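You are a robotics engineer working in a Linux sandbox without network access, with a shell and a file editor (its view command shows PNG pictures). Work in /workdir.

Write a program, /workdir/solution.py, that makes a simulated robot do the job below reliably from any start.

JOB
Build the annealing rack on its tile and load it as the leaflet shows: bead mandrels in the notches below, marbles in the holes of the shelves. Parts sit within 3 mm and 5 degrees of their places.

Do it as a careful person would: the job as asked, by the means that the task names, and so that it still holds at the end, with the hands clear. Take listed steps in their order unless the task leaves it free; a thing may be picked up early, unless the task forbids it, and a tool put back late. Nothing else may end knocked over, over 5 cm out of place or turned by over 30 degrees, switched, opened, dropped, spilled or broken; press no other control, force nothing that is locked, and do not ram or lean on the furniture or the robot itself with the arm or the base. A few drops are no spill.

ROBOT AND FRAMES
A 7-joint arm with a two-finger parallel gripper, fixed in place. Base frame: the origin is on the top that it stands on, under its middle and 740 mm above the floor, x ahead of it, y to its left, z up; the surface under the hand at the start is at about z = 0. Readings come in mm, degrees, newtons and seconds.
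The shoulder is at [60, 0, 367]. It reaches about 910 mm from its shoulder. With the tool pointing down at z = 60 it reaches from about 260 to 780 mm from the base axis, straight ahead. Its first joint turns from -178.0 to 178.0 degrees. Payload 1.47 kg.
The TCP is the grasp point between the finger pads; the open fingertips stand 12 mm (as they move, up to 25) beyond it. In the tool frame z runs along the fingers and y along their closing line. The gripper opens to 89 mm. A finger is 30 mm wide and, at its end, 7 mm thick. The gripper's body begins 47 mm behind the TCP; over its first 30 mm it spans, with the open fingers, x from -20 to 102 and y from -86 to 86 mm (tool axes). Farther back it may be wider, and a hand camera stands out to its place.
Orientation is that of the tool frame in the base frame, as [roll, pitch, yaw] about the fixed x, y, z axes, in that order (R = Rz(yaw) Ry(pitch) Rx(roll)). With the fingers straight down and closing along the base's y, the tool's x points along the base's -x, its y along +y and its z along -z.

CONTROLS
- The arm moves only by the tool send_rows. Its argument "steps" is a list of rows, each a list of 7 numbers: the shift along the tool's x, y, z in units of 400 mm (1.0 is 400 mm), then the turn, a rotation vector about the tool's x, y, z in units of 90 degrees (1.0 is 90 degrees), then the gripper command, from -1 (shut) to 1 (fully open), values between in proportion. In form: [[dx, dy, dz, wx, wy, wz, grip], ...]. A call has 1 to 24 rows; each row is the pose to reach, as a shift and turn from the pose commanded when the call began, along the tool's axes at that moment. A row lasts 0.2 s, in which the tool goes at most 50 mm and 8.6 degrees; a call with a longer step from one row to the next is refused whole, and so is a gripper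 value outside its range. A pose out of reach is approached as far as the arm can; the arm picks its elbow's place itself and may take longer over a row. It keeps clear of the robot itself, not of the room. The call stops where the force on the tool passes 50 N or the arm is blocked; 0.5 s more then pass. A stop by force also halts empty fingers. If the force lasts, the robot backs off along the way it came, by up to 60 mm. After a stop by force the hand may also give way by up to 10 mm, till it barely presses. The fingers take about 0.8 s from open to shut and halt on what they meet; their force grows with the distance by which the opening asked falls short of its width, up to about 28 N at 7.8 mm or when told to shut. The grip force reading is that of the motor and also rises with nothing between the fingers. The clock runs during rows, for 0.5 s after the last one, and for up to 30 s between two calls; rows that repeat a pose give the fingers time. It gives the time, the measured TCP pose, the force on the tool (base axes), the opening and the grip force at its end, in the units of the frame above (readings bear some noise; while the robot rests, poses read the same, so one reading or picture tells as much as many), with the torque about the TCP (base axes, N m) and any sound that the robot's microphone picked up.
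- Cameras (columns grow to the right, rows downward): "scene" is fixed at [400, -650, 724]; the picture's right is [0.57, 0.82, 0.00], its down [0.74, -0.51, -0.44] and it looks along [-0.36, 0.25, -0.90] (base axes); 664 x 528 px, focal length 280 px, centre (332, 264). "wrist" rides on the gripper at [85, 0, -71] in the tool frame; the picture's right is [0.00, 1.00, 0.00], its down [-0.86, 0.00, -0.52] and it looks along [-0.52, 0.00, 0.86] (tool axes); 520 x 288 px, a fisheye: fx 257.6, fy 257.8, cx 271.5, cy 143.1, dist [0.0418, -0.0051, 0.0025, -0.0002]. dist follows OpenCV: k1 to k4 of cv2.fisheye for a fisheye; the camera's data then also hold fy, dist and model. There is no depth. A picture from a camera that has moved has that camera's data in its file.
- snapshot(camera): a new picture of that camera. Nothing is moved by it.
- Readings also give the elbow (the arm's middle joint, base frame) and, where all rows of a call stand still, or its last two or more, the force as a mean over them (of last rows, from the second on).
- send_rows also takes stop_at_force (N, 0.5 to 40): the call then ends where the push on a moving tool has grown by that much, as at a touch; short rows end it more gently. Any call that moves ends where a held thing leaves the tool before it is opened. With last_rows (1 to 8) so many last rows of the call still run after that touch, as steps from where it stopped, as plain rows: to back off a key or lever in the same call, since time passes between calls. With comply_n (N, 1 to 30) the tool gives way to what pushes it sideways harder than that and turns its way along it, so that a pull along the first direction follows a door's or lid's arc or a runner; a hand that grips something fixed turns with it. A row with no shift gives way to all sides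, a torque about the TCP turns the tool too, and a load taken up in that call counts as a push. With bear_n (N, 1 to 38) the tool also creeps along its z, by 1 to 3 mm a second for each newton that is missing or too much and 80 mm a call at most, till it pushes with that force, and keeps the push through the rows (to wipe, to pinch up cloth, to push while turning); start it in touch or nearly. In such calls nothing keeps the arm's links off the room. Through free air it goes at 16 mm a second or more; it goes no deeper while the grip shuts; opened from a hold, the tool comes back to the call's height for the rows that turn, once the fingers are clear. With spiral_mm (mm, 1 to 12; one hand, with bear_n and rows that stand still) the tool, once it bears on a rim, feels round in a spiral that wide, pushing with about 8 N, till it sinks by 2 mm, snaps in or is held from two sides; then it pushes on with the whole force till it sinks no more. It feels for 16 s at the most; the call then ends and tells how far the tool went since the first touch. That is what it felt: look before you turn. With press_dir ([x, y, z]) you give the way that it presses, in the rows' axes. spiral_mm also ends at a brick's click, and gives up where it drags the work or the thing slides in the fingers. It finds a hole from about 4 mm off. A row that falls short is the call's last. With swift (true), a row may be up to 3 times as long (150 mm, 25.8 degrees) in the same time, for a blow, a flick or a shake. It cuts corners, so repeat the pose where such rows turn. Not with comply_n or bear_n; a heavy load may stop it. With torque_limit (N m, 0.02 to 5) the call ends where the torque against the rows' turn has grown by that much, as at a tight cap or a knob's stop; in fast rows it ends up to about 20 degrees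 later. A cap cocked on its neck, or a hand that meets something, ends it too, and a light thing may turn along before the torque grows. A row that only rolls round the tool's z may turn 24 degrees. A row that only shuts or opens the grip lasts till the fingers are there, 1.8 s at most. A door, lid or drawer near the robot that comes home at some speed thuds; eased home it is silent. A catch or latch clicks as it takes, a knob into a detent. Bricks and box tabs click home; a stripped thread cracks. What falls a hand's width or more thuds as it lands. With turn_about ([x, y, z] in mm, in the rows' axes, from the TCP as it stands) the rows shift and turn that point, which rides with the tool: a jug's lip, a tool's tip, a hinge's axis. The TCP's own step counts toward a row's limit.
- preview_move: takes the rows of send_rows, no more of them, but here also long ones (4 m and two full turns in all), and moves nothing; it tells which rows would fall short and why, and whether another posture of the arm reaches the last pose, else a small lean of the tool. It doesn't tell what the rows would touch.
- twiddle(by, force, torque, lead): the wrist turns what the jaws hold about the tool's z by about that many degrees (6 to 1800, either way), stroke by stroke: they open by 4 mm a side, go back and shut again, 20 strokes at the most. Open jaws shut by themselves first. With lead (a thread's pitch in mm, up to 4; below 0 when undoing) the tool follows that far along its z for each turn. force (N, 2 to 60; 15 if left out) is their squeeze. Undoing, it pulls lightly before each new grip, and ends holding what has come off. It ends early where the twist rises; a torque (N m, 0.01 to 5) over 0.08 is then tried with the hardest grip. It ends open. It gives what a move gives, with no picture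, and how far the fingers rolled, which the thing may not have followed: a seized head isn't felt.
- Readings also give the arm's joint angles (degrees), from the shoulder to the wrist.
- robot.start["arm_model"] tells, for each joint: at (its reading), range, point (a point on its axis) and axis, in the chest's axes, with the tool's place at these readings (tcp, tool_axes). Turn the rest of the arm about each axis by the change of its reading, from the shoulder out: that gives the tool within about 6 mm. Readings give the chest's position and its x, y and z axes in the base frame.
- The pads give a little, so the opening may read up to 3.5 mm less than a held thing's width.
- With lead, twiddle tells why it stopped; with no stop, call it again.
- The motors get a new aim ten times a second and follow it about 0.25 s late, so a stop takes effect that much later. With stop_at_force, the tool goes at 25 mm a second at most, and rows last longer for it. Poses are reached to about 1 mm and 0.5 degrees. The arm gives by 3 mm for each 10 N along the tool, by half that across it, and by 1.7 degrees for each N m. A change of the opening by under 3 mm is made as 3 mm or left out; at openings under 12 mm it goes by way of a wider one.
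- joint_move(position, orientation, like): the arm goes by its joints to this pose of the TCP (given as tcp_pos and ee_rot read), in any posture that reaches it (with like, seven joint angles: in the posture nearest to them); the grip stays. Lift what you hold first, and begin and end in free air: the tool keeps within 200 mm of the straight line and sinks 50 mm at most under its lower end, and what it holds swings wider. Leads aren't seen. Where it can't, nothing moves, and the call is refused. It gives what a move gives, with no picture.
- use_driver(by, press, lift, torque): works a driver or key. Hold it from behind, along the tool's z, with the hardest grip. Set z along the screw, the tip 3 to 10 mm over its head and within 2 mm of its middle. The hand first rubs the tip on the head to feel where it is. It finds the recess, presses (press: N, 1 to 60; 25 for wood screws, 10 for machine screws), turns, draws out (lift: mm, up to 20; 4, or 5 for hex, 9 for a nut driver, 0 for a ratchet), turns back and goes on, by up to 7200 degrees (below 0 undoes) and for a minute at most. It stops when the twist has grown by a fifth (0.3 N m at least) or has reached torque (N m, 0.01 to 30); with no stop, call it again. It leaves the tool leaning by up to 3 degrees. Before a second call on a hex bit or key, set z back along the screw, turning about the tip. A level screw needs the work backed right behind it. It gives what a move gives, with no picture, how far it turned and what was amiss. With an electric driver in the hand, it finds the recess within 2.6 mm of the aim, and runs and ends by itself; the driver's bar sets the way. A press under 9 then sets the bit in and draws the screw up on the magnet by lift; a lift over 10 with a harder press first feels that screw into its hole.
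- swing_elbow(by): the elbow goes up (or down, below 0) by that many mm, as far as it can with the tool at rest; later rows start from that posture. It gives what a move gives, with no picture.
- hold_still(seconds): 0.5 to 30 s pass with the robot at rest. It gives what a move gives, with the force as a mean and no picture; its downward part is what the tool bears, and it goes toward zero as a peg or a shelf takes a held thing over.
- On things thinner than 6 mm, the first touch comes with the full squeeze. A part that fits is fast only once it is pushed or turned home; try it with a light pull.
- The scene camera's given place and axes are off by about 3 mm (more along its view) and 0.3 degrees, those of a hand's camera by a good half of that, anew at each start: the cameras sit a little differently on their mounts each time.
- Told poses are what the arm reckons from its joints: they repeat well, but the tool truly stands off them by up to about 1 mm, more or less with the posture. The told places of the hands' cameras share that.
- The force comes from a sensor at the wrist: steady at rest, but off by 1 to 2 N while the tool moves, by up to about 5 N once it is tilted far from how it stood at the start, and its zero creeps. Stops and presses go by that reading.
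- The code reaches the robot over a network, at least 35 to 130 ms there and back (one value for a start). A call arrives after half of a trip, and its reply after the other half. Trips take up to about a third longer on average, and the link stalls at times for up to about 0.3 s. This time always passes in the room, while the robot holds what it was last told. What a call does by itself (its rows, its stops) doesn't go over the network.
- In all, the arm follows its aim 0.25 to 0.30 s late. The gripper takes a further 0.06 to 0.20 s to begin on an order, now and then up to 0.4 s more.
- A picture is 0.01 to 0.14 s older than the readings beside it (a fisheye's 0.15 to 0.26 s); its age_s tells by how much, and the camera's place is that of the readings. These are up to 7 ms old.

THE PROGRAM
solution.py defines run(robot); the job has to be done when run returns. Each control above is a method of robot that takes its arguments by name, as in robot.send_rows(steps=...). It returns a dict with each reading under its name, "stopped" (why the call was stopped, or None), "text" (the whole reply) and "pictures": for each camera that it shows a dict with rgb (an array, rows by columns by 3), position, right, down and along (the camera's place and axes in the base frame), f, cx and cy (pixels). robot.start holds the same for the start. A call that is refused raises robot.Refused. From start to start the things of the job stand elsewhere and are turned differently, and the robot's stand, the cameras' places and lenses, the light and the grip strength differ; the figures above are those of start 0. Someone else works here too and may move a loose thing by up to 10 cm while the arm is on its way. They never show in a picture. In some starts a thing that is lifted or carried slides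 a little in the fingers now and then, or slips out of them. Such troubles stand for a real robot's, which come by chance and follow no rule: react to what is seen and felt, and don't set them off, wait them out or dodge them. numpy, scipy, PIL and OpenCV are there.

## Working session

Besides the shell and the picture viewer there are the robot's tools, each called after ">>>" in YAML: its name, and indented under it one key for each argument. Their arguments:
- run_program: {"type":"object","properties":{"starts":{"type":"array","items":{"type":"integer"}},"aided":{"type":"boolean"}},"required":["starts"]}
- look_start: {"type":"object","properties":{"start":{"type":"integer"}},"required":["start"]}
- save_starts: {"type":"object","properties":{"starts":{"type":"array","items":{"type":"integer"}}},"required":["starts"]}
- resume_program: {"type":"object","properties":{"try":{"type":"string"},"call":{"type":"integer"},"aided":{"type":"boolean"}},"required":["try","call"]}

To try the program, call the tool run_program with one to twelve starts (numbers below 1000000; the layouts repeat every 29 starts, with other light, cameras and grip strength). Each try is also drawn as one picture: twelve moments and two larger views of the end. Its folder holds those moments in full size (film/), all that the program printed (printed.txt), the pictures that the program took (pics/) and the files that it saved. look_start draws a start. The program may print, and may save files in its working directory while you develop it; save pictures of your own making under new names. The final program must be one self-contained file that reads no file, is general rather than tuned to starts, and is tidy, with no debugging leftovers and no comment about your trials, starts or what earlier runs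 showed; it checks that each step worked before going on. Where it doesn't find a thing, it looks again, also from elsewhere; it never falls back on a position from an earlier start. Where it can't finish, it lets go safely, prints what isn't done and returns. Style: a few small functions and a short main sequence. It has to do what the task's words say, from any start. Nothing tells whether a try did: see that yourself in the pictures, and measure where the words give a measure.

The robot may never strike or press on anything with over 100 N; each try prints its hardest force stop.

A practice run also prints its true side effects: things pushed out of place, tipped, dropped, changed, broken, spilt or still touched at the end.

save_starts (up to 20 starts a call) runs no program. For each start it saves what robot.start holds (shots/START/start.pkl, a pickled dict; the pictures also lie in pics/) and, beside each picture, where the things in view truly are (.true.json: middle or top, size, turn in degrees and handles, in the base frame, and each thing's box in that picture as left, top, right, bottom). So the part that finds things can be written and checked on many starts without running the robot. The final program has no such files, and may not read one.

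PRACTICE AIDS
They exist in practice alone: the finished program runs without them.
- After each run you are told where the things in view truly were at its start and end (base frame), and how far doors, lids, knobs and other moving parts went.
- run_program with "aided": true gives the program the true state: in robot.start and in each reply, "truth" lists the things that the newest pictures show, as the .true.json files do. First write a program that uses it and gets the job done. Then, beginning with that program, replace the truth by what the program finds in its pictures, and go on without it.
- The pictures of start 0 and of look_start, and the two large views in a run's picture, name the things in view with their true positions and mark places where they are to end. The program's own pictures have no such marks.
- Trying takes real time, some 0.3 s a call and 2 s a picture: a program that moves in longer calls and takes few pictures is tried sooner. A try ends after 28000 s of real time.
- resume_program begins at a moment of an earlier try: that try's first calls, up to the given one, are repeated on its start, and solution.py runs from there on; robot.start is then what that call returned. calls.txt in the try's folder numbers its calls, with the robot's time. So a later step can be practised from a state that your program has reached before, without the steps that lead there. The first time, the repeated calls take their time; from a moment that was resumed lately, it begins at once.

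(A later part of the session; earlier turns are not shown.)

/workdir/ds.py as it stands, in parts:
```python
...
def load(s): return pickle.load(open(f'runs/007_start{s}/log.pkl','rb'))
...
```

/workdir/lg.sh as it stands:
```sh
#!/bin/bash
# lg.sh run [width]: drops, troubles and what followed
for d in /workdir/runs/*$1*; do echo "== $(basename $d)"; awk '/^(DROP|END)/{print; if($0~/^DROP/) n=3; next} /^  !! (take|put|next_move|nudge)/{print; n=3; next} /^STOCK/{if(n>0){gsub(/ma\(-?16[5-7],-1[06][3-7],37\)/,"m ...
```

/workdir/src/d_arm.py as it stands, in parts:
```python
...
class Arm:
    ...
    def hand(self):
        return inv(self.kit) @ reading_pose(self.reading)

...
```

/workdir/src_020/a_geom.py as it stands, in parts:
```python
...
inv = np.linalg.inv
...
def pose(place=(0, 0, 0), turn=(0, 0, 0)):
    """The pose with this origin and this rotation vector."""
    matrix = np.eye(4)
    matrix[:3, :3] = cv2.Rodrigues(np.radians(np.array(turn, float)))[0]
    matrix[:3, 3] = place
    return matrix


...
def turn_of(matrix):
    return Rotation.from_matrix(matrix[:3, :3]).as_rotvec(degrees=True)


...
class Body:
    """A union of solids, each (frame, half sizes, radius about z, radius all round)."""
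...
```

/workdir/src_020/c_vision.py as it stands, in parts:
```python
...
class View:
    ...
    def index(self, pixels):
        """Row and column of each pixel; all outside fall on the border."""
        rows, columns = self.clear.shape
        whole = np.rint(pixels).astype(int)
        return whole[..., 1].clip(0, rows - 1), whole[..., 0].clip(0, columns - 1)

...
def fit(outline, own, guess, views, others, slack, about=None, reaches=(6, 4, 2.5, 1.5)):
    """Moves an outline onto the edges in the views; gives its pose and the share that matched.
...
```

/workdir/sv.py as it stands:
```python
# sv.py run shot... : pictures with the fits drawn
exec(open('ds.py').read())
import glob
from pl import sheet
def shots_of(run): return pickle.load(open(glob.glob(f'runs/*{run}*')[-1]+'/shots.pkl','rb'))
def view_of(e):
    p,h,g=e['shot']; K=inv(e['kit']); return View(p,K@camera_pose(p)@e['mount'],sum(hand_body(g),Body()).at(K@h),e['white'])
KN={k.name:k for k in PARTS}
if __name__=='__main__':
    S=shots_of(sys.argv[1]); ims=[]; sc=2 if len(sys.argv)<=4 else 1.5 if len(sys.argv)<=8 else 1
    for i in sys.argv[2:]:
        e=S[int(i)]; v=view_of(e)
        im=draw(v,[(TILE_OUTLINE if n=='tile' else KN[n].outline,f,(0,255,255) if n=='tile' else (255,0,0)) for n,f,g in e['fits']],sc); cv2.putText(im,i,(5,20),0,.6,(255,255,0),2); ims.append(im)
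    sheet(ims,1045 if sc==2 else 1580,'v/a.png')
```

```bash
cd /workdir; ./lg.sh 022_start59; ./lg.sh 022_start62;  ./lg.sh 022_start71; for s in 59 62 71; do grep ^MOVE runs/022_start$s/log.txt | sed -n '6,16p' | cut -c1-80; echo; done
```

```text
== 022_start59
DROP rest 0.71 (-73.1,12.8,132.2)(26.4,-112.5,-112.7)
DROP truth notched mandrel rest (-74,14,48) tilt 0
  !! put dropped
STOCK re(-74,14,48)t90 re(217,-20,35)t90 mh mh mh mh po(-251,-178,50)t0 po(-131,-218,50)t0 po(133,-24,50)t0 po(29,142,11)t90 sh sh mb mb mb mb
MOVE rest (-74,14,48) -> (0,40,37) w 12 cost 1.6 (-74.0,14.1,72.3)hd-156 ln0 (0.0,40.0,61.3)hd0 ln0 cpu 53
MOVE rest (217,-20,35) -> (0,-40,37) w 12 cost 1.2 (216.6,-19.9,59.3)hd-90 ln-0 (-0.0,-40.0,61.3)hd180 ln-0 cpu 54
DROP rest 0.63 (84.9,-50.8,132.3)(32.7,-109.1,-108.0)
DROP truth notched mandrel rest (72,-46,36) tilt 90
DROP truth kiln post (175,-25,28) tilt 82
  !! put dropped
STOCK re* re(73,-46,36)t0 mh mh mh mh po(-251,-178,50)t0 po(-131,-218,50)t0 po(176,-26,28)t81 po(29,142,11)t90 sh sh mb mb mb mb
MOVE rest (73,-46,36) -> (380,-90,70) w 36 cost 18.9 (62.5,-56.3,60.3)hd-135 ln-30 (355.8,-92.5,84.0)hd6 ln60 cpu 115
MOVE rest (379,-91,70) -> (0,-40,37) w 12 cost 15.5 (381.9,-118.9,81.2)hd-84 ln-60 (-11.2,-40.0,65.4)hd0 ln30 cpu 116
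MOVE mandrel (-70,-130,33) -> (-54,0,46) w 20 cost 0.4 (-70.0,-130.0,49.8)hd-180 ln0 (-54.0,-0.0,62.8)hd-90 ln-0 cpu 117
DROP mandrel 0.72 (-62.9,-36.1,124.1)(87.7,55.1,-87.6)
DROP truth bead mandrel (-54,-42,61) tilt 98
  !! put dropped
STOCK re* re* ma(-54,-43,57) mh mh mh po(-252,-178,50)t0 po(-131,-218,50)t0 po(174,-25,29)t82 po(29,142,11)t90 sh sh mb mb mb mb
MOVE rest (0,40,37) -> (380,-170,18) w 12 cost 1.6 (0.4,39.7,61.3)hd0 ln0 (380.0,-170.0,42.3)hd-97 ln0 cpu 148
MOVE none
STOCK re(380,-171,18)t90 re* ma(-55,-42,57) mh mh mh po(-251,-178,50)t0 po(-131,-218,50)t0 po(175,-25,29)t82 po(28,142,11)t90 sh sh mb mb mb mb
MOVE none
END truth rest(279.2,-54.2,-17.0) shel(-196.9,77.8,-3.0) rest(-10.7,77.3,21.0) shel(176.9,76.8,-3.0) post(-50.2,-100.7,15.0) marb(-85.4,-46.9,2.0) mand(10.7,-62.6,-2.0) p
END cpu 4004
== 022_start62
DROP rest 0.71 (-78.5,11.5,130.8)(26.8,-112.4,-112.6)
DROP truth notched mandrel rest (-70,-44,36) tilt 90
DROP truth kiln post (-171,-63,25) tilt 90
  !! put dropped
STOCK re(-69,-44,36)t0 re(217,-20,35)t90 mh mh mh mh po(-171,-63,25)t90 po(169,-49,50)t0 po(-194,-216,50)t0 po(-57,94,50)t0 sh sh mb mb mb mb
MOVE rest (-69,-44,36) -> (380,-50,70) w 36 cost 18.3 (-47.3,-52.3,59.5)hd160 ln45 (358.5,-59.6,93.5)hd-156 ln-45 cpu 80
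MOVE rest (217,-20,35) -> (0,40,37) w 12 cost 3.1 (217.2,16.0,59.3)hd-90 ln-0 (36.0,40.0,61.3)hd180 ln-0 cpu 82
DROP rest 0.63 (73.1,-0.3,128.6)(32.3,-108.3,-108.5)
DROP truth notched mandrel rest (73,3,48) tilt 0
  !! put dropped
STOCK re(379,-50,70)t90 re(73,3,48)t90 mh mh mh mh po(-171,-63,25)t90 po(169,-49,50)t0 po(-195,-216,50)t0 po(-57,93,50)t0 sh sh mb mb mb mb
MOVE rest (73,3,48) -> (0,40,37) w 12 cost 1.7 (73.4,2.9,72.3)hd-142 ln0 (0.0,40.0,61.3)hd0 ln0 cpu 96
MOVE rest (379,-50,70) -> (0,-40,37) w 12 cost 15.6 (390.9,-76.1,81.2)hd116 ln60 (-11.2,-40.0,65.4)hd180 ln-30 cpu 97
MOVE mandrel (-70,-130,33) -> (-54,0,46) w 20 cost 0.5 (-70.0,-129.8,49.8)hd180 ln0 (-54.0,-0.0,62.8)hd-90 ln-0 cpu 98
DROP mandrel 0.72 (-63.1,-35.5,123.0)(87.9,55.3,-87.6)
DROP truth bead mandrel (-55,-36,62) tilt 74
  !! put dropped
STOCK re* re* ma(-55,-36,62) mh mh mh po(-171,-63,25)t90 po(169,-49,50)t0 po(-194,-216,50)t0 po(-57,94,50)t0 sh sh mb mb mb mb
MOVE rest (0,40,37) -> (400,-170,18) w 12 cost 1.7 (0.3,40.0,61.3)hd0 ln0 (400.0,-170.0,42.3)hd-103 ln0 cpu 128
MOVE none
STOCK re* re(401,-171,18)t90 ma(-55,-36,63) mh mh mh po(-171,-63,25)t90 po(169,-49,50)t0 po(-195,-216,50)t0 po(-57,93,50)t0 sh sh mb mb mb mb
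MOVE none
END truth rest(-10.5,64.0,19.0) shel(-197.5,65.2,-5.0) rest(298.5,-66.3,-19.0) shel(176.5,64.8,-5.0) post(-113.6,-110.9,13.0) marb(-85.5,-59.9,0.0) mand(10.5,-75.0,-4.0) 
END cpu 3820
== 022_start71
DROP rest 0.71 (59.8,9.5,130.5)(25.8,-111.8,-113.7)
DROP truth notched mandrel rest (-256,-195,32) tilt 0
DROP truth notched mandrel rest (58,8,48) tilt 0
DROP truth kiln rack board (1,-61,20) tilt 0
DROP truth kiln rack leaflet (44,287,133) tilt 0
  !! put dropped
STOCK re(58,9,48)t90 re? mh mh mh mh po(-79,-92,50)t0 po(87,145,11)t90 po(149,112,36)t0 po(252,146,11)t90 sh sh mb mb mb mb
STOCK re(58,9,48)t90 re(-258,-194,32)t90 mh mh mh mh po(-79,-92,50)t0 po(88,145,11)t90 po(149,112,36)t0 po(252,146,11)t90 sh sh mb mb mb mb
MOVE rest (58,9,48) -> (0,40,37) w 12 cost 1.6 (57.7,8.8,72.3)hd-155 ln0 (0.0,40.0,61.3)hd0 ln0 cpu 87
MOVE rest (-258,-194,32) -> (0,-40,37) w 12 cost 3.7 (-222.1,-213.0,59.3)hd153 ln15 (40.9,-40.0,64.3)hd180 ln15 cpu 88
DROP rest 0.63 (-153.0,-99.8,143.2)(15.6,119.6,125.6)
DROP truth notched mandrel rest (-137,-57,28) tilt 56
DROP truth kiln post (-61,-82,33) tilt 68
  !! put dropped
STOCK re* re(-138,-57,28)t32 mh mh mh mh po(-62,-81,35)t67 po(87,145,11)t90 po(150,112,36)t0 po(254,147,11)t90 sh sh mb mb mb mb
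MOVE post (-62,-81,35) -> (160,-50,50) w 22 cost 16.1 (-75.3,-62.4,68.9)hd-28 ln20 (143.6,-66.8,83.5)hd-134 ln-45 cpu 152
MOVE rest (0,40,37) -> (400,-170,18) w 12 cost 1.6 (0.0,39.8,61.3)hd0 ln0 (400.0,-170.0,42.3)hd-96 ln0 cpu 175
MOVE none
END truth rest(-68.0,47.2,-5.0) shel(-208.8,64.6,-1.0) rest(250.1,-54.6,-15.0) shel(165.7,66.2,-1.0) post(-24.8,170.5,-22.0) marb(-96.2,-60.4,4.0) mand(0.0,-75.8,-0.0) po
END cpu 7913
MOVE mandrel (-70,-130,33) -> (-54,0,46) w 20 cost 0.4 (-70.0,-130.0,49.8)hd-180
MOVE rest (0,40,37) -> (380,-170,18) w 12 cost 1.6 (0.4,39.7,61.3)hd0 ln0 (380.0
MOVE none
MOVE none
MOVE none
MOVE none
MOVE none
MOVE none
MOVE none
MOVE none
MOVE none

MOVE mandrel (-70,-130,33) -> (-54,0,46) w 20 cost 0.5 (-70.0,-129.8,49.8)hd180 
MOVE rest (0,40,37) -> (400,-170,18) w 12 cost 1.7 (0.3,40.0,61.3)hd0 ln0 (400.0
MOVE none
MOVE none
MOVE none
MOVE none
MOVE none
MOVE none
MOVE none
MOVE none
MOVE none

MOVE none
MOVE none
MOVE none
MOVE none
MOVE none
MOVE none
MOVE none
MOVE none
MOVE none
MOVE none
MOVE none
```

```bash
cd /workdir; ./lg.sh 022_start60 | head -32; ./lg.sh 022_start68 | head -32;  ./lg.sh 022_start66 | head -26
```

```text
== 022_start60
DROP rest 0.71 (-72.3,16.3,130.3)(26.7,-112.4,-112.6)
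DROP truth notched mandrel rest (-73,16,48) tilt 0
  !! put dropped
STOCK re(-72,16,48)t90 re(216,-20,35)t90 mh mh mh mh po(-141,149,11)t90 po(74,98,50)t0 po(164,-203,50)t0 po(181,-38,50)t0 sh sh mb mb mb mb
MOVE rest (-72,16,48) -> (0,40,37) w 12 cost 1.6 (-72.5,16.0,72.3)hd-154 ln0 (0.0,40.0,61.3)hd0 ln0 cpu 50
MOVE rest (216,-20,35) -> (0,-40,37) w 12 cost 4.7 (216.2,11.2,62.3)hd-90 ln-15 (31.1,-40.0,64.3)hd180 ln-15 cpu 52
DROP rest 0.63 (78.7,-50.2,133.4)(30.2,-108.4,-107.8)
DROP truth notched mandrel rest (105,-62,36) tilt 91
DROP truth kiln post (213,-54,37) tilt 90
  !! put dropped
STOCK re* re(105,-62,36)t0 mh mh mh mh po(-141,149,11)t90 po(74,98,50)t0 po(164,-203,50)t0 po(214,-54,36)t90 sh sh mb mb mb mb
MOVE rest (105,-62,36) -> (440,-110,70) w 36 cost 18.7 (94.5,-70.6,60.3)hd-141 ln-30 (464.3,-110.0,84.0)hd-180 ln60 cpu 109
MOVE rest (441,-110,70) -> (0,-40,37) w 12 cost 15.5 (440.4,-138.5,81.2)hd-90 ln-60 (-11.2,-40.0,65.4)hd0 ln30 cpu 110
  !! put the rest does not go in
STOCK re* re(441,-119,70)t90 mh mh mh mh po(-141,150,11)t90 po(74,98,50)t0 po(164,-203,50)t0 po(214,-54,36)t90 sh sh mb mb mb mb
MOVE rest (441,-119,70) -> (0,-40,37) w 12 cost 16.7 (441.7,-147.1,81.2)hd91 ln60 (-11.2,-40.0,65.4)hd180 ln-30 cpu 122
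DROP rest 0.72 (133.9,-128.8,150.2)(72.1,-108.5,-63.7)
DROP truth notched mandrel rest (132,-125,32) tilt 0
DROP truth bead mandrel (65,-180,33) tilt 90
DROP truth bead mandrel (79,-89,37) tilt 94
DROP truth kiln rack board (-1,-60,20) tilt 0
  !! put dropped
STOCK re* re(133,-125,32)t90 mh mh ma(79,-88,39) ma(67,-180,35) po(-141,150,11)t90 po(74,98,50)t0 po(164,-203,50)t0 po(214,-54,36)t90 sh sh mb mb mb mb
MOVE rest (0,40,37) -> (400,-170,18) w 12 cost 1.6 (0.5,40.2,61.3)hd-0 ln0 (400.0,-170.0,42.3)hd-96 ln0 cpu 190
  !! take the rest is not well in the fingers
STOCK re* re(133,-125,32)t90 mh mh ma(79,-88,38) ma(67,-180,34) po(-141,149,11)t90 po(74,98,50)t0 po(164,-203,50)t0 po(214,-54,36)t90 sh sh mb mb mb mb
MOVE rest (-1,40,37) -> (400,-110,18) w 12 cost 1.9 (-5.4,40.3,64.3)hd180 ln-15 (399.4,-114.9,45.3)hd-97 ln-15 cpu 248
MOVE none
STOCK re(401,-111,18)t90 re(133,-125,32)t90 mh mh ma(79,-88,38) ma(66,-181,34) po(-141,149,11)t90 po(74,98,50)t0 po(164,-203,50)t0 po(214,-54,36)t90 sh sh mb mb mb mb
MOVE none
END truth rest(292.2,-3.4,-17.1) shel(-208.1,69.2,-2.9) rest(21.3,-16.4,-3.0) shel(166.4,69.0,-3.0) post(-37.0,126.5,15.0) marb(-95.8,-56.2,2.1) mand(-0.4,-71.2,-2.0) pos
== 022_start68
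DROP rest 0.71 (-73.2,13.9,130.8)(26.2,-112.8,-112.9)
DROP truth notched mandrel rest (-76,14,48) tilt 0
  !! put dropped
STOCK re(-76,14,48)t90 re(217,-20,35)t90 mh mh mh mh po(-64,98,50)t0 po(227,79,50)t0 po(-150,-53,50)t0 po(133,71,50)t0 sh sh mb mb mb mb
MOVE rest (-76,14,48) -> (0,40,37) w 12 cost 1.6 (-76.3,14.0,72.3)hd-154 ln0 (0.0,40.0,61.3)hd0 ln0 cpu 48
MOVE rest (217,-20,35) -> (0,-40,37) w 12 cost 1.2 (217.3,-20.1,59.3)hd-90 ln-0 (-0.0,-40.0,61.3)hd180 ln-0 cpu 48
DROP rest 0.63 (83.7,-48.5,132.2)(32.2,-108.2,-108.5)
DROP truth notched mandrel rest (81,-47,48) tilt 0
  !! put dropped
STOCK re* re(81,-47,48)t90 mh mh mh mh po(-64,98,50)t0 po(226,79,50)t0 po(-150,-53,50)t0 po(133,71,50)t0 sh sh mb mb mb mb
MOVE rest (81,-47,48) -> (0,-40,37) w 12 cost 1.5 (81.0,-46.7,72.3)hd-147 ln-0 (0.0,-40.0,61.3)hd0 ln0 cpu 61
MOVE mandrel (-70,-130,33) -> (-54,0,46) w 20 cost 0.4 (-69.9,-130.1,49.8)hd-180 ln0 (-54.0,-0.0,62.8)hd-90 ln-0 cpu 62
MOVE mandrel (-70,-180,33) -> (-18,0,46) w 20 cost 1.8 (-70.0,-180.2,49.8)hd-180 ln0 (-18.0,-0.0,62.8)hd-90 ln-0 cpu 63
DROP mandrel 0.72 (-43.0,-49.9,125.4)(88.0,55.3,-87.8)
DROP truth bead mandrel (-38,-72,39) tilt 88
  !! put dropped
STOCK re* re* ma* ma(-39,-71,41) mh mh po(-64,98,50)t0 po(227,79,50)t0 po(-150,-53,50)t0 po(133,71,50)t0 sh sh mb mb mb mb
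MOVE mandrel (-54,1,46) -> (-70,-180,33) w 20 cost 1.3 (-54.1,0.7,62.8)hd-91 ln0 (-70.0,-180.0,49.8)hd0 ln0 cpu 77
MOVE rest (0,40,37) -> (380,-170,18) w 12 cost 1.6 (0.1,39.8,61.3)hd0 ln0 (380.0,-170.0,42.3)hd-98 ln0 cpu 100
MOVE none
DROP rest 0.77 (336.8,-185.4,137.7)(58.2,-84.3,-84.2)
DROP truth notched mandrel rest (339,-179,18) tilt 0
DROP truth bead mandrel (-35,-103,24) tilt 164
DROP truth kiln rack board (-0,-60,20) tilt 0
  !! put dropped
STOCK re(378,-171,18)t90 re(338,-178,18)t90 mh ma(-36,-103,24) mh mh po(-64,98,50)t0 po(227,79,50)t0 po(-150,-53,50)t0 po(133,71,50)t0 sh sh mb mb mb mb
MOVE rest (338,-178,18) -> (0,40,37) w 12 cost 1.7 (338.2,-178.3,42.3)hd-107 ln0 (0.0,40.0,61.3)hd0 ln0 cpu 314
MOVE rest (378,-171,18) -> (0,-40,37) w 12 cost 1.5 (377.8,-170.9,42.3)hd-99 ln0 (0.0,-40.0,61.3)hd0 ln0 cpu 315
MOVE mandrel (70,-130,33) -> (-54,0,46) w 20 cost 0.4 (70.1,-130.1,49.8)hd-180 ln-0 (-54.0,-0.0,62.8)hd-90 ln-0 cpu 317
END truth rest(-0.0,0.3,6.0) shel(-186.2,0.4,-18.0) rest(0.0,0.9,6.0) shel(187.6,0.1,-17.9) post(-58.9,-12.4,-0.0) marb(-74.5,-124.1,-13.0) mand(-34.7,-62.7,-7.0) post(42
END cpu 2258
== 022_start66
DROP rest 0.67 (71.7,-46.7,130.6)(29.6,-110.5,-110.3)
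DROP truth notched mandrel rest (72,-45,48) tilt 0
  !! put dropped
STOCK re* re(71,-47,48)t90 mh mh mh mh po(-221,86,50)t0 po(-137,-21,50)t0 po(99,97,50)t0 po(202,-218,25)t90 sh sh mb mb mb mb
MOVE rest (71,-47,48) -> (0,-40,37) w 12 cost 1.5 (71.4,-46.5,72.3)hd-151 ln0 (0.0,-40.0,61.3)hd0 ln0 cpu 45
MOVE mandrel (-70,-130,33) -> (-54,0,46) w 20 cost 0.4 (-70.0,-130.1,49.8)hd-180 ln0 (-54.0,-0.0,62.8)hd-90 ln-0 cpu 46
MOVE mandrel (-70,-180,33) -> (-18,0,46) w 20 cost 1.5 (-70.5,-180.0,49.8)hd-180 ln0 (-18.0,-0.0,62.8)hd-90 ln-0 cpu 47
DROP post 0.77 (-101.6,-36.2,139.5)(-0.1,-0.0,-173.1)
DROP truth kiln post (-147,-34,25) tilt 90
  !! put dropped
STOCK re* re* ma* ma* ma* ma* po* po(-148,-35,25)t90 po* po(202,-218,25)t90 sh sh mb mb mb mb
MOVE post (-148,-35,25) -> (440,-170,10) w 22 cost 6.2 (-153.6,-35.1,41.3)hd-180 ln-0 (440.0,-176.0,26.7)hd-90 ln0 cpu 89
  !! take the fingers met something at the post
STOCK re* re* ma* ma* ma* ma* po* po(-148,-35,25)t90 po* po(202,-218,25)t90 sh sh mb mb mb mb
MOVE post (-148,-35,25) -> (440,-170,10) w 22 cost 6.4 (-141.9,-34.8,41.3)hd-180 ln-0 (440.0,-164.0,26.7)hd-90 ln0 cpu 121
DROP post 0.62 (222.8,-230.2,137.5)(-94.1,-49.2,-94.0)
DROP truth kiln post (303,-819,-729) tilt 90
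DROP truth kiln post (307,-211,-729) tilt 90
  !! put dropped
STOCK re* re* ma* ma* ma* ma* po* po? po* po? sh sh mb mb mb mb
STOCK re* re* ma* ma* ma* ma* po* po? po* po? sh sh mb mb mb mb
  !! next_move no post is in sight
  !! next_move no post is in sight
STOCK re* re* ma* ma* ma* ma* po* po? po* po? sh sh mb mb mb mb
STOCK re* re* ma* ma* ma* ma* po* po? po* po? sh sh mb mb mb mb
```

```bash
cd /workdir && awk '/MOVE rest \(105,-62/{f=1} f{print} /does not go in/{exit}' runs/022_start60/log.txt | cut -c1-175 | grep -v "shot [0-9]*$" -c; awk '/MOVE rest \(105,-62/{f=1} f{print} /does not go in/{exit}' runs/022_start60/log.txt | cut -c1-165 | grep -v "^    shot" | head -75
```

```text
90
MOVE rest (105,-62,36) -> (440,-110,70) w 36 cost 18.7 (94.5,-70.6,60.3)hd-141 ln-30 (464.3,-110.0,84.0)hd-180 ln60 cpu 109
    t275 travel (94.5,-70.6,115.3)hd-141 ln-30 via z115 [-5, 30, 1, 113, 0, 67, 2]
    locate rest (105.1,-62.1,35.8) d (-0.4,-0.3,-0.2) (-0.6,1.8,-0.1) score 0.71 shot 28
    jaws 54 54.5 0.0 F (0.4,-0.1,-0.1)
    t279 move (94.1,-70.9,100.3)hd-141 ln-30 err (0.4,-0.3,-0.2) (-0.0,-0.1,-0.1) F (0.1,-0.1,-0.0) gap 54.5  
    t282 move (94.1,-70.9,60.3)hd-141 ln-30 err (-0.3,-0.4,0.0) (-0.0,-0.1,-0.1) F (0.1,-0.2,-0.1) gap 54.5  
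    jaws 0 36.1 19.7 F (0.2,-0.1,-0.0)
    t286 move (94.1,-70.9,85.3)hd-141 ln-30 err (0.0,-0.0,0.5) (-0.1,-0.0,-0.1) F (-0.0,-0.0,-1.1) gap 36.1  
    t288 move (94.2,-71.0,205.8)hd-141 ln-30 err (0.4,0.4,0.2) (0.1,-0.1,-0.0) F (-0.1,-0.4,-1.0) gap 36.1  
    t296 move (464.3,-110.0,113.5)hd-180 ln60 err (-0.7,-0.1,0.5) (0.2,-0.2,0.1) F (-1.7,-0.8,-1.8) gap 36.1  
    t296 travel (464.3,-110.0,113.5)hd-180 ln60 via z114 [86, 29, -1, 132, -43, 73, 164]
    locate-held rest (440.0,-109.2,98.0) d (-0.4,0.5,-1.1) (-0.1,1.9,-1.0) score 0.75 shot 29
    tile (0.0,0.0,0.0)(0.0,0.0,0.0) 0.00
    t299 move (464.2,-110.1,102.4)hd-179 ln58 err (-0.1,0.3,0.3) (-0.1,-0.3,0.1) F (-1.9,-0.8,-1.8) gap 36.1  
    t303 move (464.2,-110.1,67.4)hd-179 ln58 err (-0.1,-0.3,17.5) (-0.1,-0.2,0.1) F (-1.6,-0.5,-0.4) gap 36.1 STOP14 
    t304 move (464.3,-109.9,83.7)hd-179 ln58 err (0.0,-0.4,1.1) (-0.1,-0.1,0.1) F (-1.5,0.2,2.6) gap 36.1  
    lowered -1.6 F (-1.5,0.2,2.6)
    jaws 54 54.5 0.0 F (-1.8,-0.5,-0.7)
    t308 move (464.3,-110.0,138.7)hd-179 ln58 err (0.0,-0.0,0.2) (-0.1,-0.2,0.2) F (-1.7,-0.6,-0.7) gap 54.5  
    jaws 89 88.3 0.0 F (-1.8,-0.6,-1.0)
    locate rest (440.5,-110.1,69.1) d (0.5,-0.1,-0.9) (-0.0,0.2,-0.2) score 0.61 shot 30
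    truth rest (-0.3,-0.8,-0.1) seen (0.5,-0.1,0.0) tilt 90
CK 147
MOVE rest (441,-110,70) -> (0,-40,37) w 12 cost 15.5 (440.4,-138.5,81.2)hd-90 ln-60 (-11.2,-40.0,65.4)hd0 ln30 cpu 110
    t312 move (464.4,-110.1,226.2)hd-179 ln58 err (0.1,0.1,0.5) (-0.0,-0.2,0.1) F (-1.4,-0.7,-0.6) gap 88.3  
    t320 move (440.4,-138.5,136.2)hd-90 ln-60 err (-0.3,-0.2,0.2) (-0.0,0.1,-0.2) F (-1.3,-0.8,-1.0) gap 88.3  
    t320 travel (440.4,-138.5,136.2)hd-90 ln-60 via z136 [47, 43, 2, 99, 3, 98, 4]
    locate rest (439.9,-110.5,69.7) d (-0.6,-0.4,-0.3) (-0.3,-0.3,0.5) score 0.55 shot 31
    jaws 30 29.7 0.1 F (-1.4,-0.7,-1.4)
    t325 move (440.1,-138.9,121.2)hd-90 ln-60 err (0.2,0.4,0.2) (-0.0,0.1,-0.2) F (-1.2,-0.8,-1.1) gap 29.7  
    t328 move (440.1,-138.9,81.2)hd-90 ln-60 err (0.0,0.1,0.3) (-0.0,0.1,-0.2) F (-1.3,-0.7,-1.3) gap 29.7  
    jaws 0 12.0 20.4 F (-1.2,-0.8,-1.1)
    t331 move (440.1,-138.9,106.2)hd-90 ln-60 err (0.1,0.4,-0.4) (-0.1,0.1,-0.3) F (-1.2,-0.9,-2.4) gap 12.0  
    t332 move (440.2,-138.5,184.3)hd-90 ln-60 err (-0.1,0.3,0.0) (0.0,0.1,0.1) F (-1.1,-0.7,-2.5) gap 12.0  
    t341 move (-11.5,-40.0,94.3)hd0 ln30 err (-0.3,-0.2,0.2) (-0.1,-0.1,-0.0) F (0.4,-0.0,-0.7) gap 12.0  
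    t341 travel (-11.5,-40.0,94.3)hd0 ln30 via z94 [-23, 41, 2, 98, 11, 69, -162]
    locate-held rest (-0.4,-40.2,66.4) d (-0.3,-0.1,0.1) (-0.1,0.5,-0.1) score 0.41 shot 32
    tile (-0.4,-0.4,-0.4)(-0.0,0.0,0.0) 0.89
    t344 move (-11.8,-40.4,80.7)hd0 ln31 err (-0.2,-0.1,0.5) (0.0,0.0,-0.2) F (0.6,-0.1,-0.9) gap 12.0  
    t346 move (-11.8,-40.4,45.7)hd0 ln31 err (-0.5,0.1,29.2) (0.0,0.0,-0.2) F (0.4,-0.2,-0.8) gap 12.0 STOP6 
    t347 move (-11.9,-40.4,73.7)hd0 ln31 err (-0.8,0.0,0.8) (0.0,-0.3,-0.1) F (0.0,-0.1,1.3) gap 12.0  
    t348 move (-12.2,-40.4,72.5)hd0 ln31 err (-0.7,-0.2,0.6) (0.0,-0.5,-0.1) F (-0.1,0.1,2.6) gap 12.0  
    t349 move (-12.4,-40.3,71.3)hd0 ln31 err (-0.6,-0.2,1.3) (0.0,-0.4,-0.2) F (-0.2,-0.1,2.5) gap 12.0  
    t350 move (-12.7,-40.3,70.1)hd0 ln31 err (-0.5,-0.1,1.1) (0.0,-0.4,-0.1) F (0.3,0.0,3.5) gap 12.0  
    t350 move (-12.8,-40.2,68.9)hd0 ln31 err (-0.4,-0.2,2.3) (0.0,-0.4,-0.1) F (1.6,0.8,6.1) gap 12.0  
    t351 move (-12.4,-39.9,67.7)hd0 ln31 err (-0.8,-0.5,3.5) (0.0,-0.3,-0.1) F (0.6,0.2,7.6) gap 12.0  
    t352 move (-12.4,-39.7,66.5)hd0 ln31 err (-0.9,-0.7,4.6) (0.0,-0.3,-0.1) F (1.5,0.8,10.2) gap 12.0  
    lowered 6.4 F (1.5,0.8,10.2)
    t354 move (-11.8,-40.4,93.7)hd0 ln31 err (0.1,0.5,-0.0) (0.0,0.0,-0.2) F (0.4,-0.1,-1.1) gap 12.0  
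    locate-held rest (-0.8,-40.0,66.0) d (-0.3,0.0,0.7) (-0.1,-0.5,0.0) score 0.45 shot 33
    tile (-0.2,-0.2,-0.7)(-0.0,0.0,0.0) 0.90
    t357 move (-9.4,-40.2,79.9)hd-0 ln30 err (0.1,-0.2,0.1) (-0.2,0.0,-0.2) F (-0.0,-0.0,-1.0) gap 12.0  
    t359 move (-9.4,-40.2,44.9)hd-0 ln30 err (-0.3,-0.4,27.0) (-0.2,-0.3,-0.1) F (0.4,-0.1,-0.3) gap 12.0 STOP8 
    t360 move (-9.2,-40.2,70.7)hd-0 ln30 err (-0.3,-0.7,1.4) (0.0,-0.2,-0.1) F (1.1,0.4,1.6) gap 12.0  
    t361 move (-8.8,-40.0,69.5)hd-0 ln30 err (-1.1,-0.2,1.9) (0.0,-0.1,-0.2) F (0.1,-0.1,3.8) gap 12.0  
    t362 move (-8.7,-40.1,68.3)hd-0 ln30 err (-1.1,-0.2,3.1) (0.0,-0.1,-0.2) F (0.5,-0.5,5.1) gap 12.0  
    t362 move (-8.5,-40.3,67.1)hd-0 ln30 err (-1.3,-0.0,4.3) (0.0,-0.1,-0.2) F (2.7,1.0,10.4) gap 12.0  
    lowered 7.5 F (2.7,1.0,10.4)
    t364 move (-9.4,-40.2,92.9)hd-0 ln30 err (0.2,0.4,0.1) (0.1,0.2,-0.1) F (0.6,-0.1,-0.9) gap 12.0  
    locate-held rest (1.4,-39.8,65.8) d (-0.1,-0.0,0.5) (-0.0,-0.8,-0.1) score 0.48 shot 34
    tile (-0.4,-0.3,-0.6)(-0.0,0.0,0.1) 0.90
    t367 move (-12.6,-40.3,79.7)hd0 ln29 err (-0.2,0.1,0.5) (-0.1,-0.1,-0.2) F (0.6,-0.0,-1.0) gap 12.0  
    t369 move (-12.6,-40.3,44.7)hd0 ln29 err (-0.4,0.0,27.1) (-0.1,-0.3,-0.2) F (0.4,0.2,0.3) gap 12.0 STOP8 
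    t370 move (-12.7,-40.3,70.6)hd0 ln29 err (-0.5,-0.1,0.8) (-0.1,-0.5,-0.2) F (0.2,0.4,2.0) gap 12.0  
    t371 move (-12.9,-40.1,69.4)hd0 ln29 err (-0.5,-0.1,1.9) (-0.2,-0.5,-0.2) F (1.0,-0.6,3.0) gap 12.0  
    t372 move (-12.7,-40.3,68.2)hd0 ln29 err (-0.9,-0.3,3.1) (-0.1,-0.5,-0.2) F (2.2,1.1,8.2) gap 12.0  
    lowered 7.6 F (2.2,1.1,8.2)
    t373 move (-12.6,-40.3,92.7)hd0 ln29 err (-0.1,0.2,0.3) (-0.1,-0.1,-0.2) F (0.4,-0.1,-0.9) gap 12.0  
    locate-held rest (-2.2,-40.3,65.6) d (0.0,-0.0,0.1) (-0.0,-0.2,0.1) score 0.46 shot 35
    tile (-0.3,-0.2,-0.4)(-0.0,0.0,0.0) 0.88
    t376 move (-10.7,-38.5,79.8)hd-0 ln29 err (-0.2,0.1,0.7) (-0.3,0.1,0.1) F (0.5,-0.2,-0.6) gap 12.0  
    t378 move (-10.7,-38.5,44.8)hd-0 ln29 err (-0.5,-0.8,31.0) (-0.5,-0.1,0.1) F (0.4,-2.5,-1.1) gap 12.0 STOP5 
    t379 move (-10.7,-39.3,74.6)hd-0 ln29 err (-0.4,-0.3,0.1) (-0.1,0.0,-0.0) F (0.4,-1.6,-0.5) gap 12.0  
    t380 move (-10.8,-39.8,73.4)hd-0 ln29 err (-0.1,0.4,-0.1) (-0.1,0.0,-0.0) F (0.4,-1.1,-0.8) gap 12.0  
    t381 move (-10.8,-40.2,72.2)hd-0 ln29 err (-0.4,0.6,0.4) (-0.1,-0.1,-0.0) F (-0.0,-0.4,0.9) gap 12.0  
```

```bash
cd /workdir && export OMP_NUM_THREADS=1 OPENBLAS_NUM_THREADS=1; python - <<'E'
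import pickle
S=pickle.load(open('runs/022_start60/shots.pkl','rb')); print(len(S)); pickle.dump(S[:60],open('runs/022_start60/shots.pkl','wb'))
E
python sv.py 022_start60 31 32; du -sh runs/022*; df -h /workdir | tail -1
```

```text
564
418M	runs/022_start59
171M	runs/022_start60
404M	runs/022_start62
149M	runs/022_start66
367M	runs/022_start68
496M	runs/022_start71
/dev/vda        252G  6.5G   75G   9% /
```

View /workdir/v/a.png

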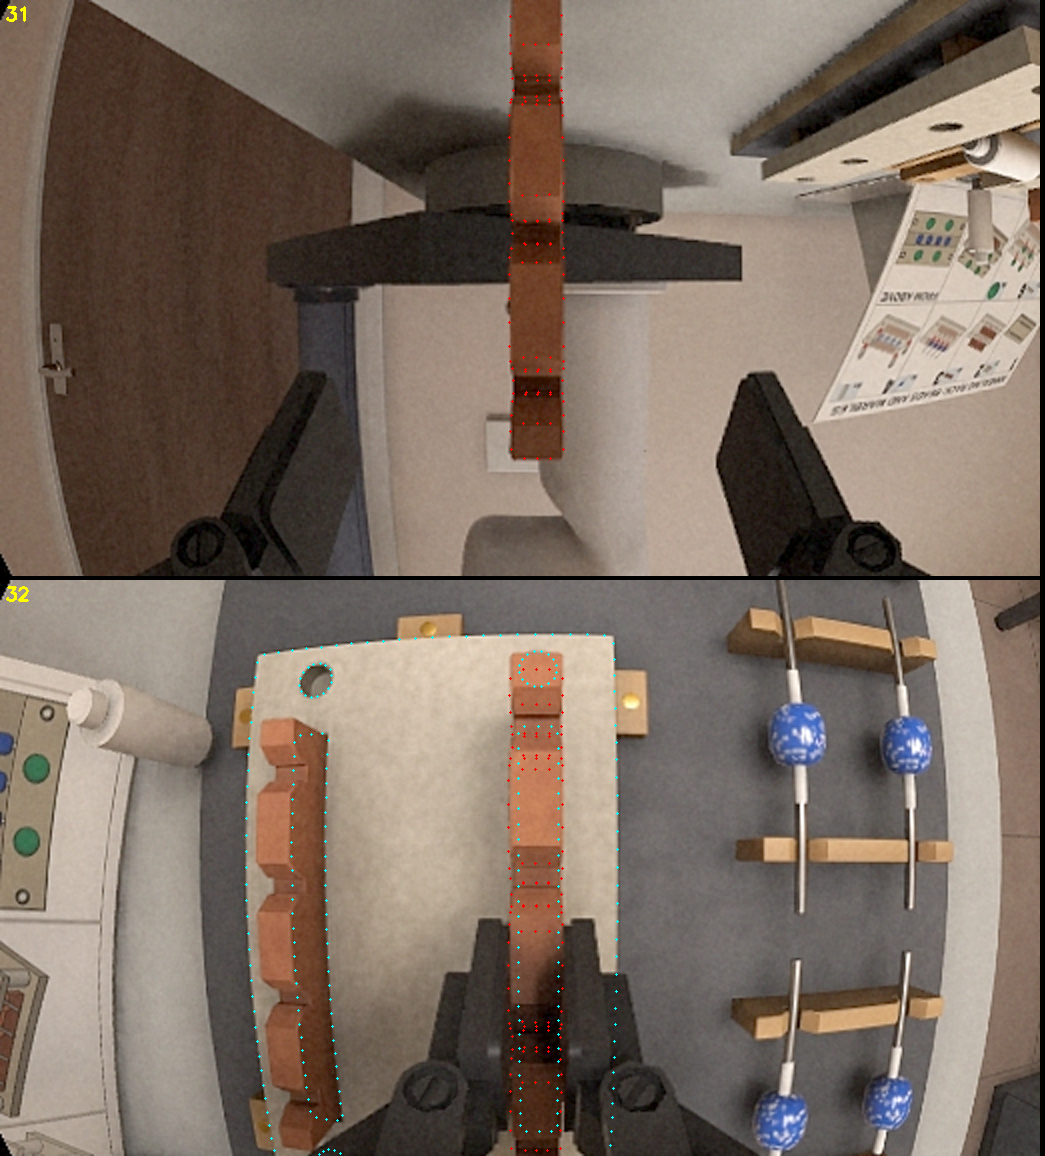

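```bash
cd /workdir && export OMP_NUM_THREADS=1 OPENBLAS_NUM_THREADS=1; rm -rf runs/022_start{59,62,66,68,71}/pics; cat > t_a.py <<'E'
src=open('sv.py').read(); exec(src[:src.index('if __name__')])
S=shots_of(sys.argv[1])
for i in sys.argv[2:]:
    e=S[int(i)]; v=view_of(e); name,hand,held,sol=e['held']; kind=KN[name]; o=Body(sol); out=[]
    for dx in np.arange(-15,16,2.5):
      for dz in np.arange(-15,6,2.5):
        g=pose((dx,0,dz))@hand@held
        f,s=fit(kind.outline,kind.body,g,[v],o,(1,0.2,1,0.5,1.5,0.5),hand@pose(Z*15),(4,2.5,1.5))
        out.append((round(s,2),(dx,dz),np.round((f-hand@held)[:3,3],1),np.round(turn_of(f@inv(hand@held)),1)))
    print(i,np.round(hand[:3,2],2))
    for r in sorted(out,key=lambda r:-r[0])[:6]: print('  ',*r)
E
python t_a.py 022_start60 32 35; grep -h "locate-held" runs/019*/log.txt runs/020*/log.txt | awk '{d=$5; gsub(/[()]/,"",d); split(d,a,","); if (a[1]^2+a[2]^2+a[3]^2>9 || $8<0.5) print}' | cut -c1-140 | head -40
```

```text
32 [ 0.5  -0.   -0.87]
   0.69 (np.float64(5.0), np.float64(-2.5)) [ 4.3 -0.1 -1.1] [-0.  -1.5  0. ]
   0.69 (np.float64(5.0), np.float64(0.0)) [ 4.2 -0.1 -0.7] [-0. -1.  0.]
   0.63 (np.float64(2.5), np.float64(0.0)) [ 4.1 -0.1 -0.2] [-0.  -0.8  0. ]
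   0.62 (np.float64(2.5), np.float64(2.5)) [ 3.6 -0.   1.7] [-0.   0.3 -0.1]
   0.61 (np.float64(2.5), np.float64(-2.5)) [ 3.8 -0.1 -2. ] [ 0.  -0.4  0. ]
   0.59 (np.float64(5.0), np.float64(-5.0)) [ 5.  -0.1 -3.4] [-0.  -1.7 -0. ]
35 [ 0.49  0.   -0.87]
   0.68 (np.float64(5.0), np.float64(-2.5)) [ 5.4 -0.  -1.8] [-0.1 -3.4  0.1]
   0.66 (np.float64(5.0), np.float64(0.0)) [4.9 0.  0.1] [-0.  -2.   0.1]
   0.64 (np.float64(5.0), np.float64(2.5)) [4.5 0.  1.9] [-0.  -0.5  0. ]
   0.63 (np.float64(5.0), np.float64(-5.0)) [ 5.4  0.  -2.5] [-0.  -3.   0.1]
   0.62 (np.float64(2.5), np.float64(2.5)) [4.4 0.  1.9] [-0.  -0.4  0. ]
   0.58 (np.float64(5.0), np.float64(5.0)) [4.4 0.1 4.2] [-0.  1. -0.]
    locate-held post (-90.8,39.8,83.4) d (0.1,0.1,-0.1) (-0.1,-0.4,0.0) score 0.49 shot 30
    locate-held post (-90.9,-40.6,84.0) d (0.2,0.1,-0.1) (0.1,-1.0,0.0) score 0.44 shot 36
    locate-held rest (-0.0,-39.5,66.3) d (-0.1,0.2,0.2) (-0.0,-0.1,-0.3) score 0.42 shot 12
    locate-held post (-91.2,40.0,84.1) d (0.2,0.0,-0.0) (0.2,-0.8,0.0) score 0.45 shot 27
    locate-held post (-90.7,-40.1,83.9) d (0.1,0.1,-0.1) (0.3,-0.8,0.0) score 0.46 shot 33
    locate-held post (91.1,-40.5,84.1) d (0.1,0.1,0.4) (0.2,-0.3,0.0) score 0.45 shot 39
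    locate-held marble (-36.2,40.2,125.1) d (-0.0,0.1,-0.0) (0.0,0.0,0.0) score 0.49 shot 54
    locate-held post (-91.4,40.2,83.9) d (0.1,0.1,-0.2) (0.4,-0.4,0.0) score 0.46 shot 27
    locate-held post (-91.1,40.6,83.8) d (0.0,0.1,-0.1) (-0.0,-0.3,0.0) score 0.43 shot 27
    locate-held post (90.5,40.3,82.5) d (0.1,0.1,-0.9) (-0.1,-0.0,0.0) score 0.48 shot 30
    locate-held post (-91.0,-40.1,84.2) d (0.1,0.0,-0.0) (-0.1,-0.4,-0.0) score 0.40 shot 33
    locate-held post (-90.3,40.3,84.0) d (0.2,0.1,-0.3) (-0.0,-1.1,-0.0) score 0.48 shot 27
    locate-held post (91.2,39.9,84.7) d (-0.0,0.0,-0.0) (-0.0,0.2,0.0) score 0.43 shot 30
    locate-held post (-91.0,39.5,84.3) d (-0.0,0.1,0.1) (0.0,0.1,0.0) score 0.47 shot 27
    locate-held post (380.1,-49.9,62.3) d (0.1,-0.0,-1.5) (0.0,-0.2,0.0) score 0.46 shot 58
    locate-held rest (0.5,40.2,67.2) d (0.1,-0.1,0.9) (0.1,0.3,-0.5) score 0.48 shot 9
    locate-held post (-90.8,40.2,84.4) d (0.2,0.0,0.3) (0.1,-0.7,0.0) score 0.31 shot 27
    locate-held post (91.4,40.3,84.0) d (0.0,-0.0,-0.1) (-0.1,-0.3,-0.0) score 0.40 shot 30
    locate-held post (-90.8,-40.2,83.9) d (0.2,0.0,0.2) (-0.0,-0.7,0.0) score 0.34 shot 33
    locate-held post (90.5,-40.1,82.9) d (0.2,-0.1,-1.4) (-0.2,-0.5,0.0) score 0.30 shot 36
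    locate-held marble (-36.4,40.4,125.4) d (-0.0,0.1,-0.4) (-0.0,0.1,0.0) score 0.49 shot 51
    locate-held marble (35.5,40.1,126.0) d (0.0,0.1,0.5) (0.1,-0.1,-0.0) score 0.48 shot 54
    locate-held marble (-36.2,-40.0,125.3) d (-0.0,0.0,0.1) (0.0,-0.0,0.0) score 0.46 shot 57
    locate-held marble (36.1,-39.8,124.1) d (-0.0,0.0,-1.4) (-0.0,0.0,0.0) score 0.49 shot 60
    locate-held post (-90.3,40.1,83.9) d (0.2,0.0,-0.3) (0.0,-1.0,0.0) score 0.49 shot 30
    locate-held post (91.1,40.4,84.0) d (0.2,0.0,0.0) (-0.1,-0.8,0.0) score 0.48 shot 33
    locate-held post (91.0,-39.6,84.3) d (-0.0,0.1,0.3) (0.1,0.2,0.0) score 0.40 shot 42
    locate-held mandrel (18.0,0.1,66.3) d (0.0,-0.1,-9.3) (-0.4,-0.0,-0.3) score 0.56 shot 21
    locate-held mandrel (54.1,0.2,76.3) d (-0.2,0.1,0.4) (-0.2,0.0,-0.1) score 0.48 shot 24
    locate-held post (-90.5,39.9,83.0) d (0.1,0.1,-1.0) (-0.1,-0.3,0.0) score 0.43 shot 27
    locate-held post (91.1,39.7,84.3) d (0.1,0.0,0.1) (0.0,-0.6,0.0) score 0.42 shot 30
    locate-held post (439.9,-170.2,38.5) d (-0.0,-0.1,0.1) (-0.6,0.0,0.3) score 0.35 shot 36
    locate-held rest (0.5,-39.7,61.7) d (0.0,0.2,-4.3) (-0.1,-0.5,-0.4) score 0.64 shot 12
    locate-held mandrel (-17.9,0.0,75.9) d (0.1,-0.0,-0.5) (0.0,-0.0,-0.0) score 0.49 shot 18
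    locate-held post (-90.7,39.9,84.0) d (0.1,0.1,-0.3) (-0.1,-0.5,0.0) score 0.44 shot 27
    locate-held post (91.0,40.2,84.0) d (0.2,0.2,0.1) (0.3,-1.1,0.0) score 0.46 shot 30
    locate-held post (-90.8,-39.8,81.1) d (0.1,-0.0,-2.5) (0.1,0.7,0.0) score 0.39 shot 33
    locate-held post (439.9,-170.3,64.5) d (0.1,-0.1,0.4) (1.0,-0.3,-0.1) score 0.47 shot 36
    locate-held post (91.0,-40.1,84.2) d (0.0,0.0,0.1) (-0.0,-0.1,0.0) score 0.37 shot 39
    locate-held post (-91.3,39.9,84.2) d (0.1,0.1,0.0) (0.2,-0.4,0.0) score 0.40 shot 45
```

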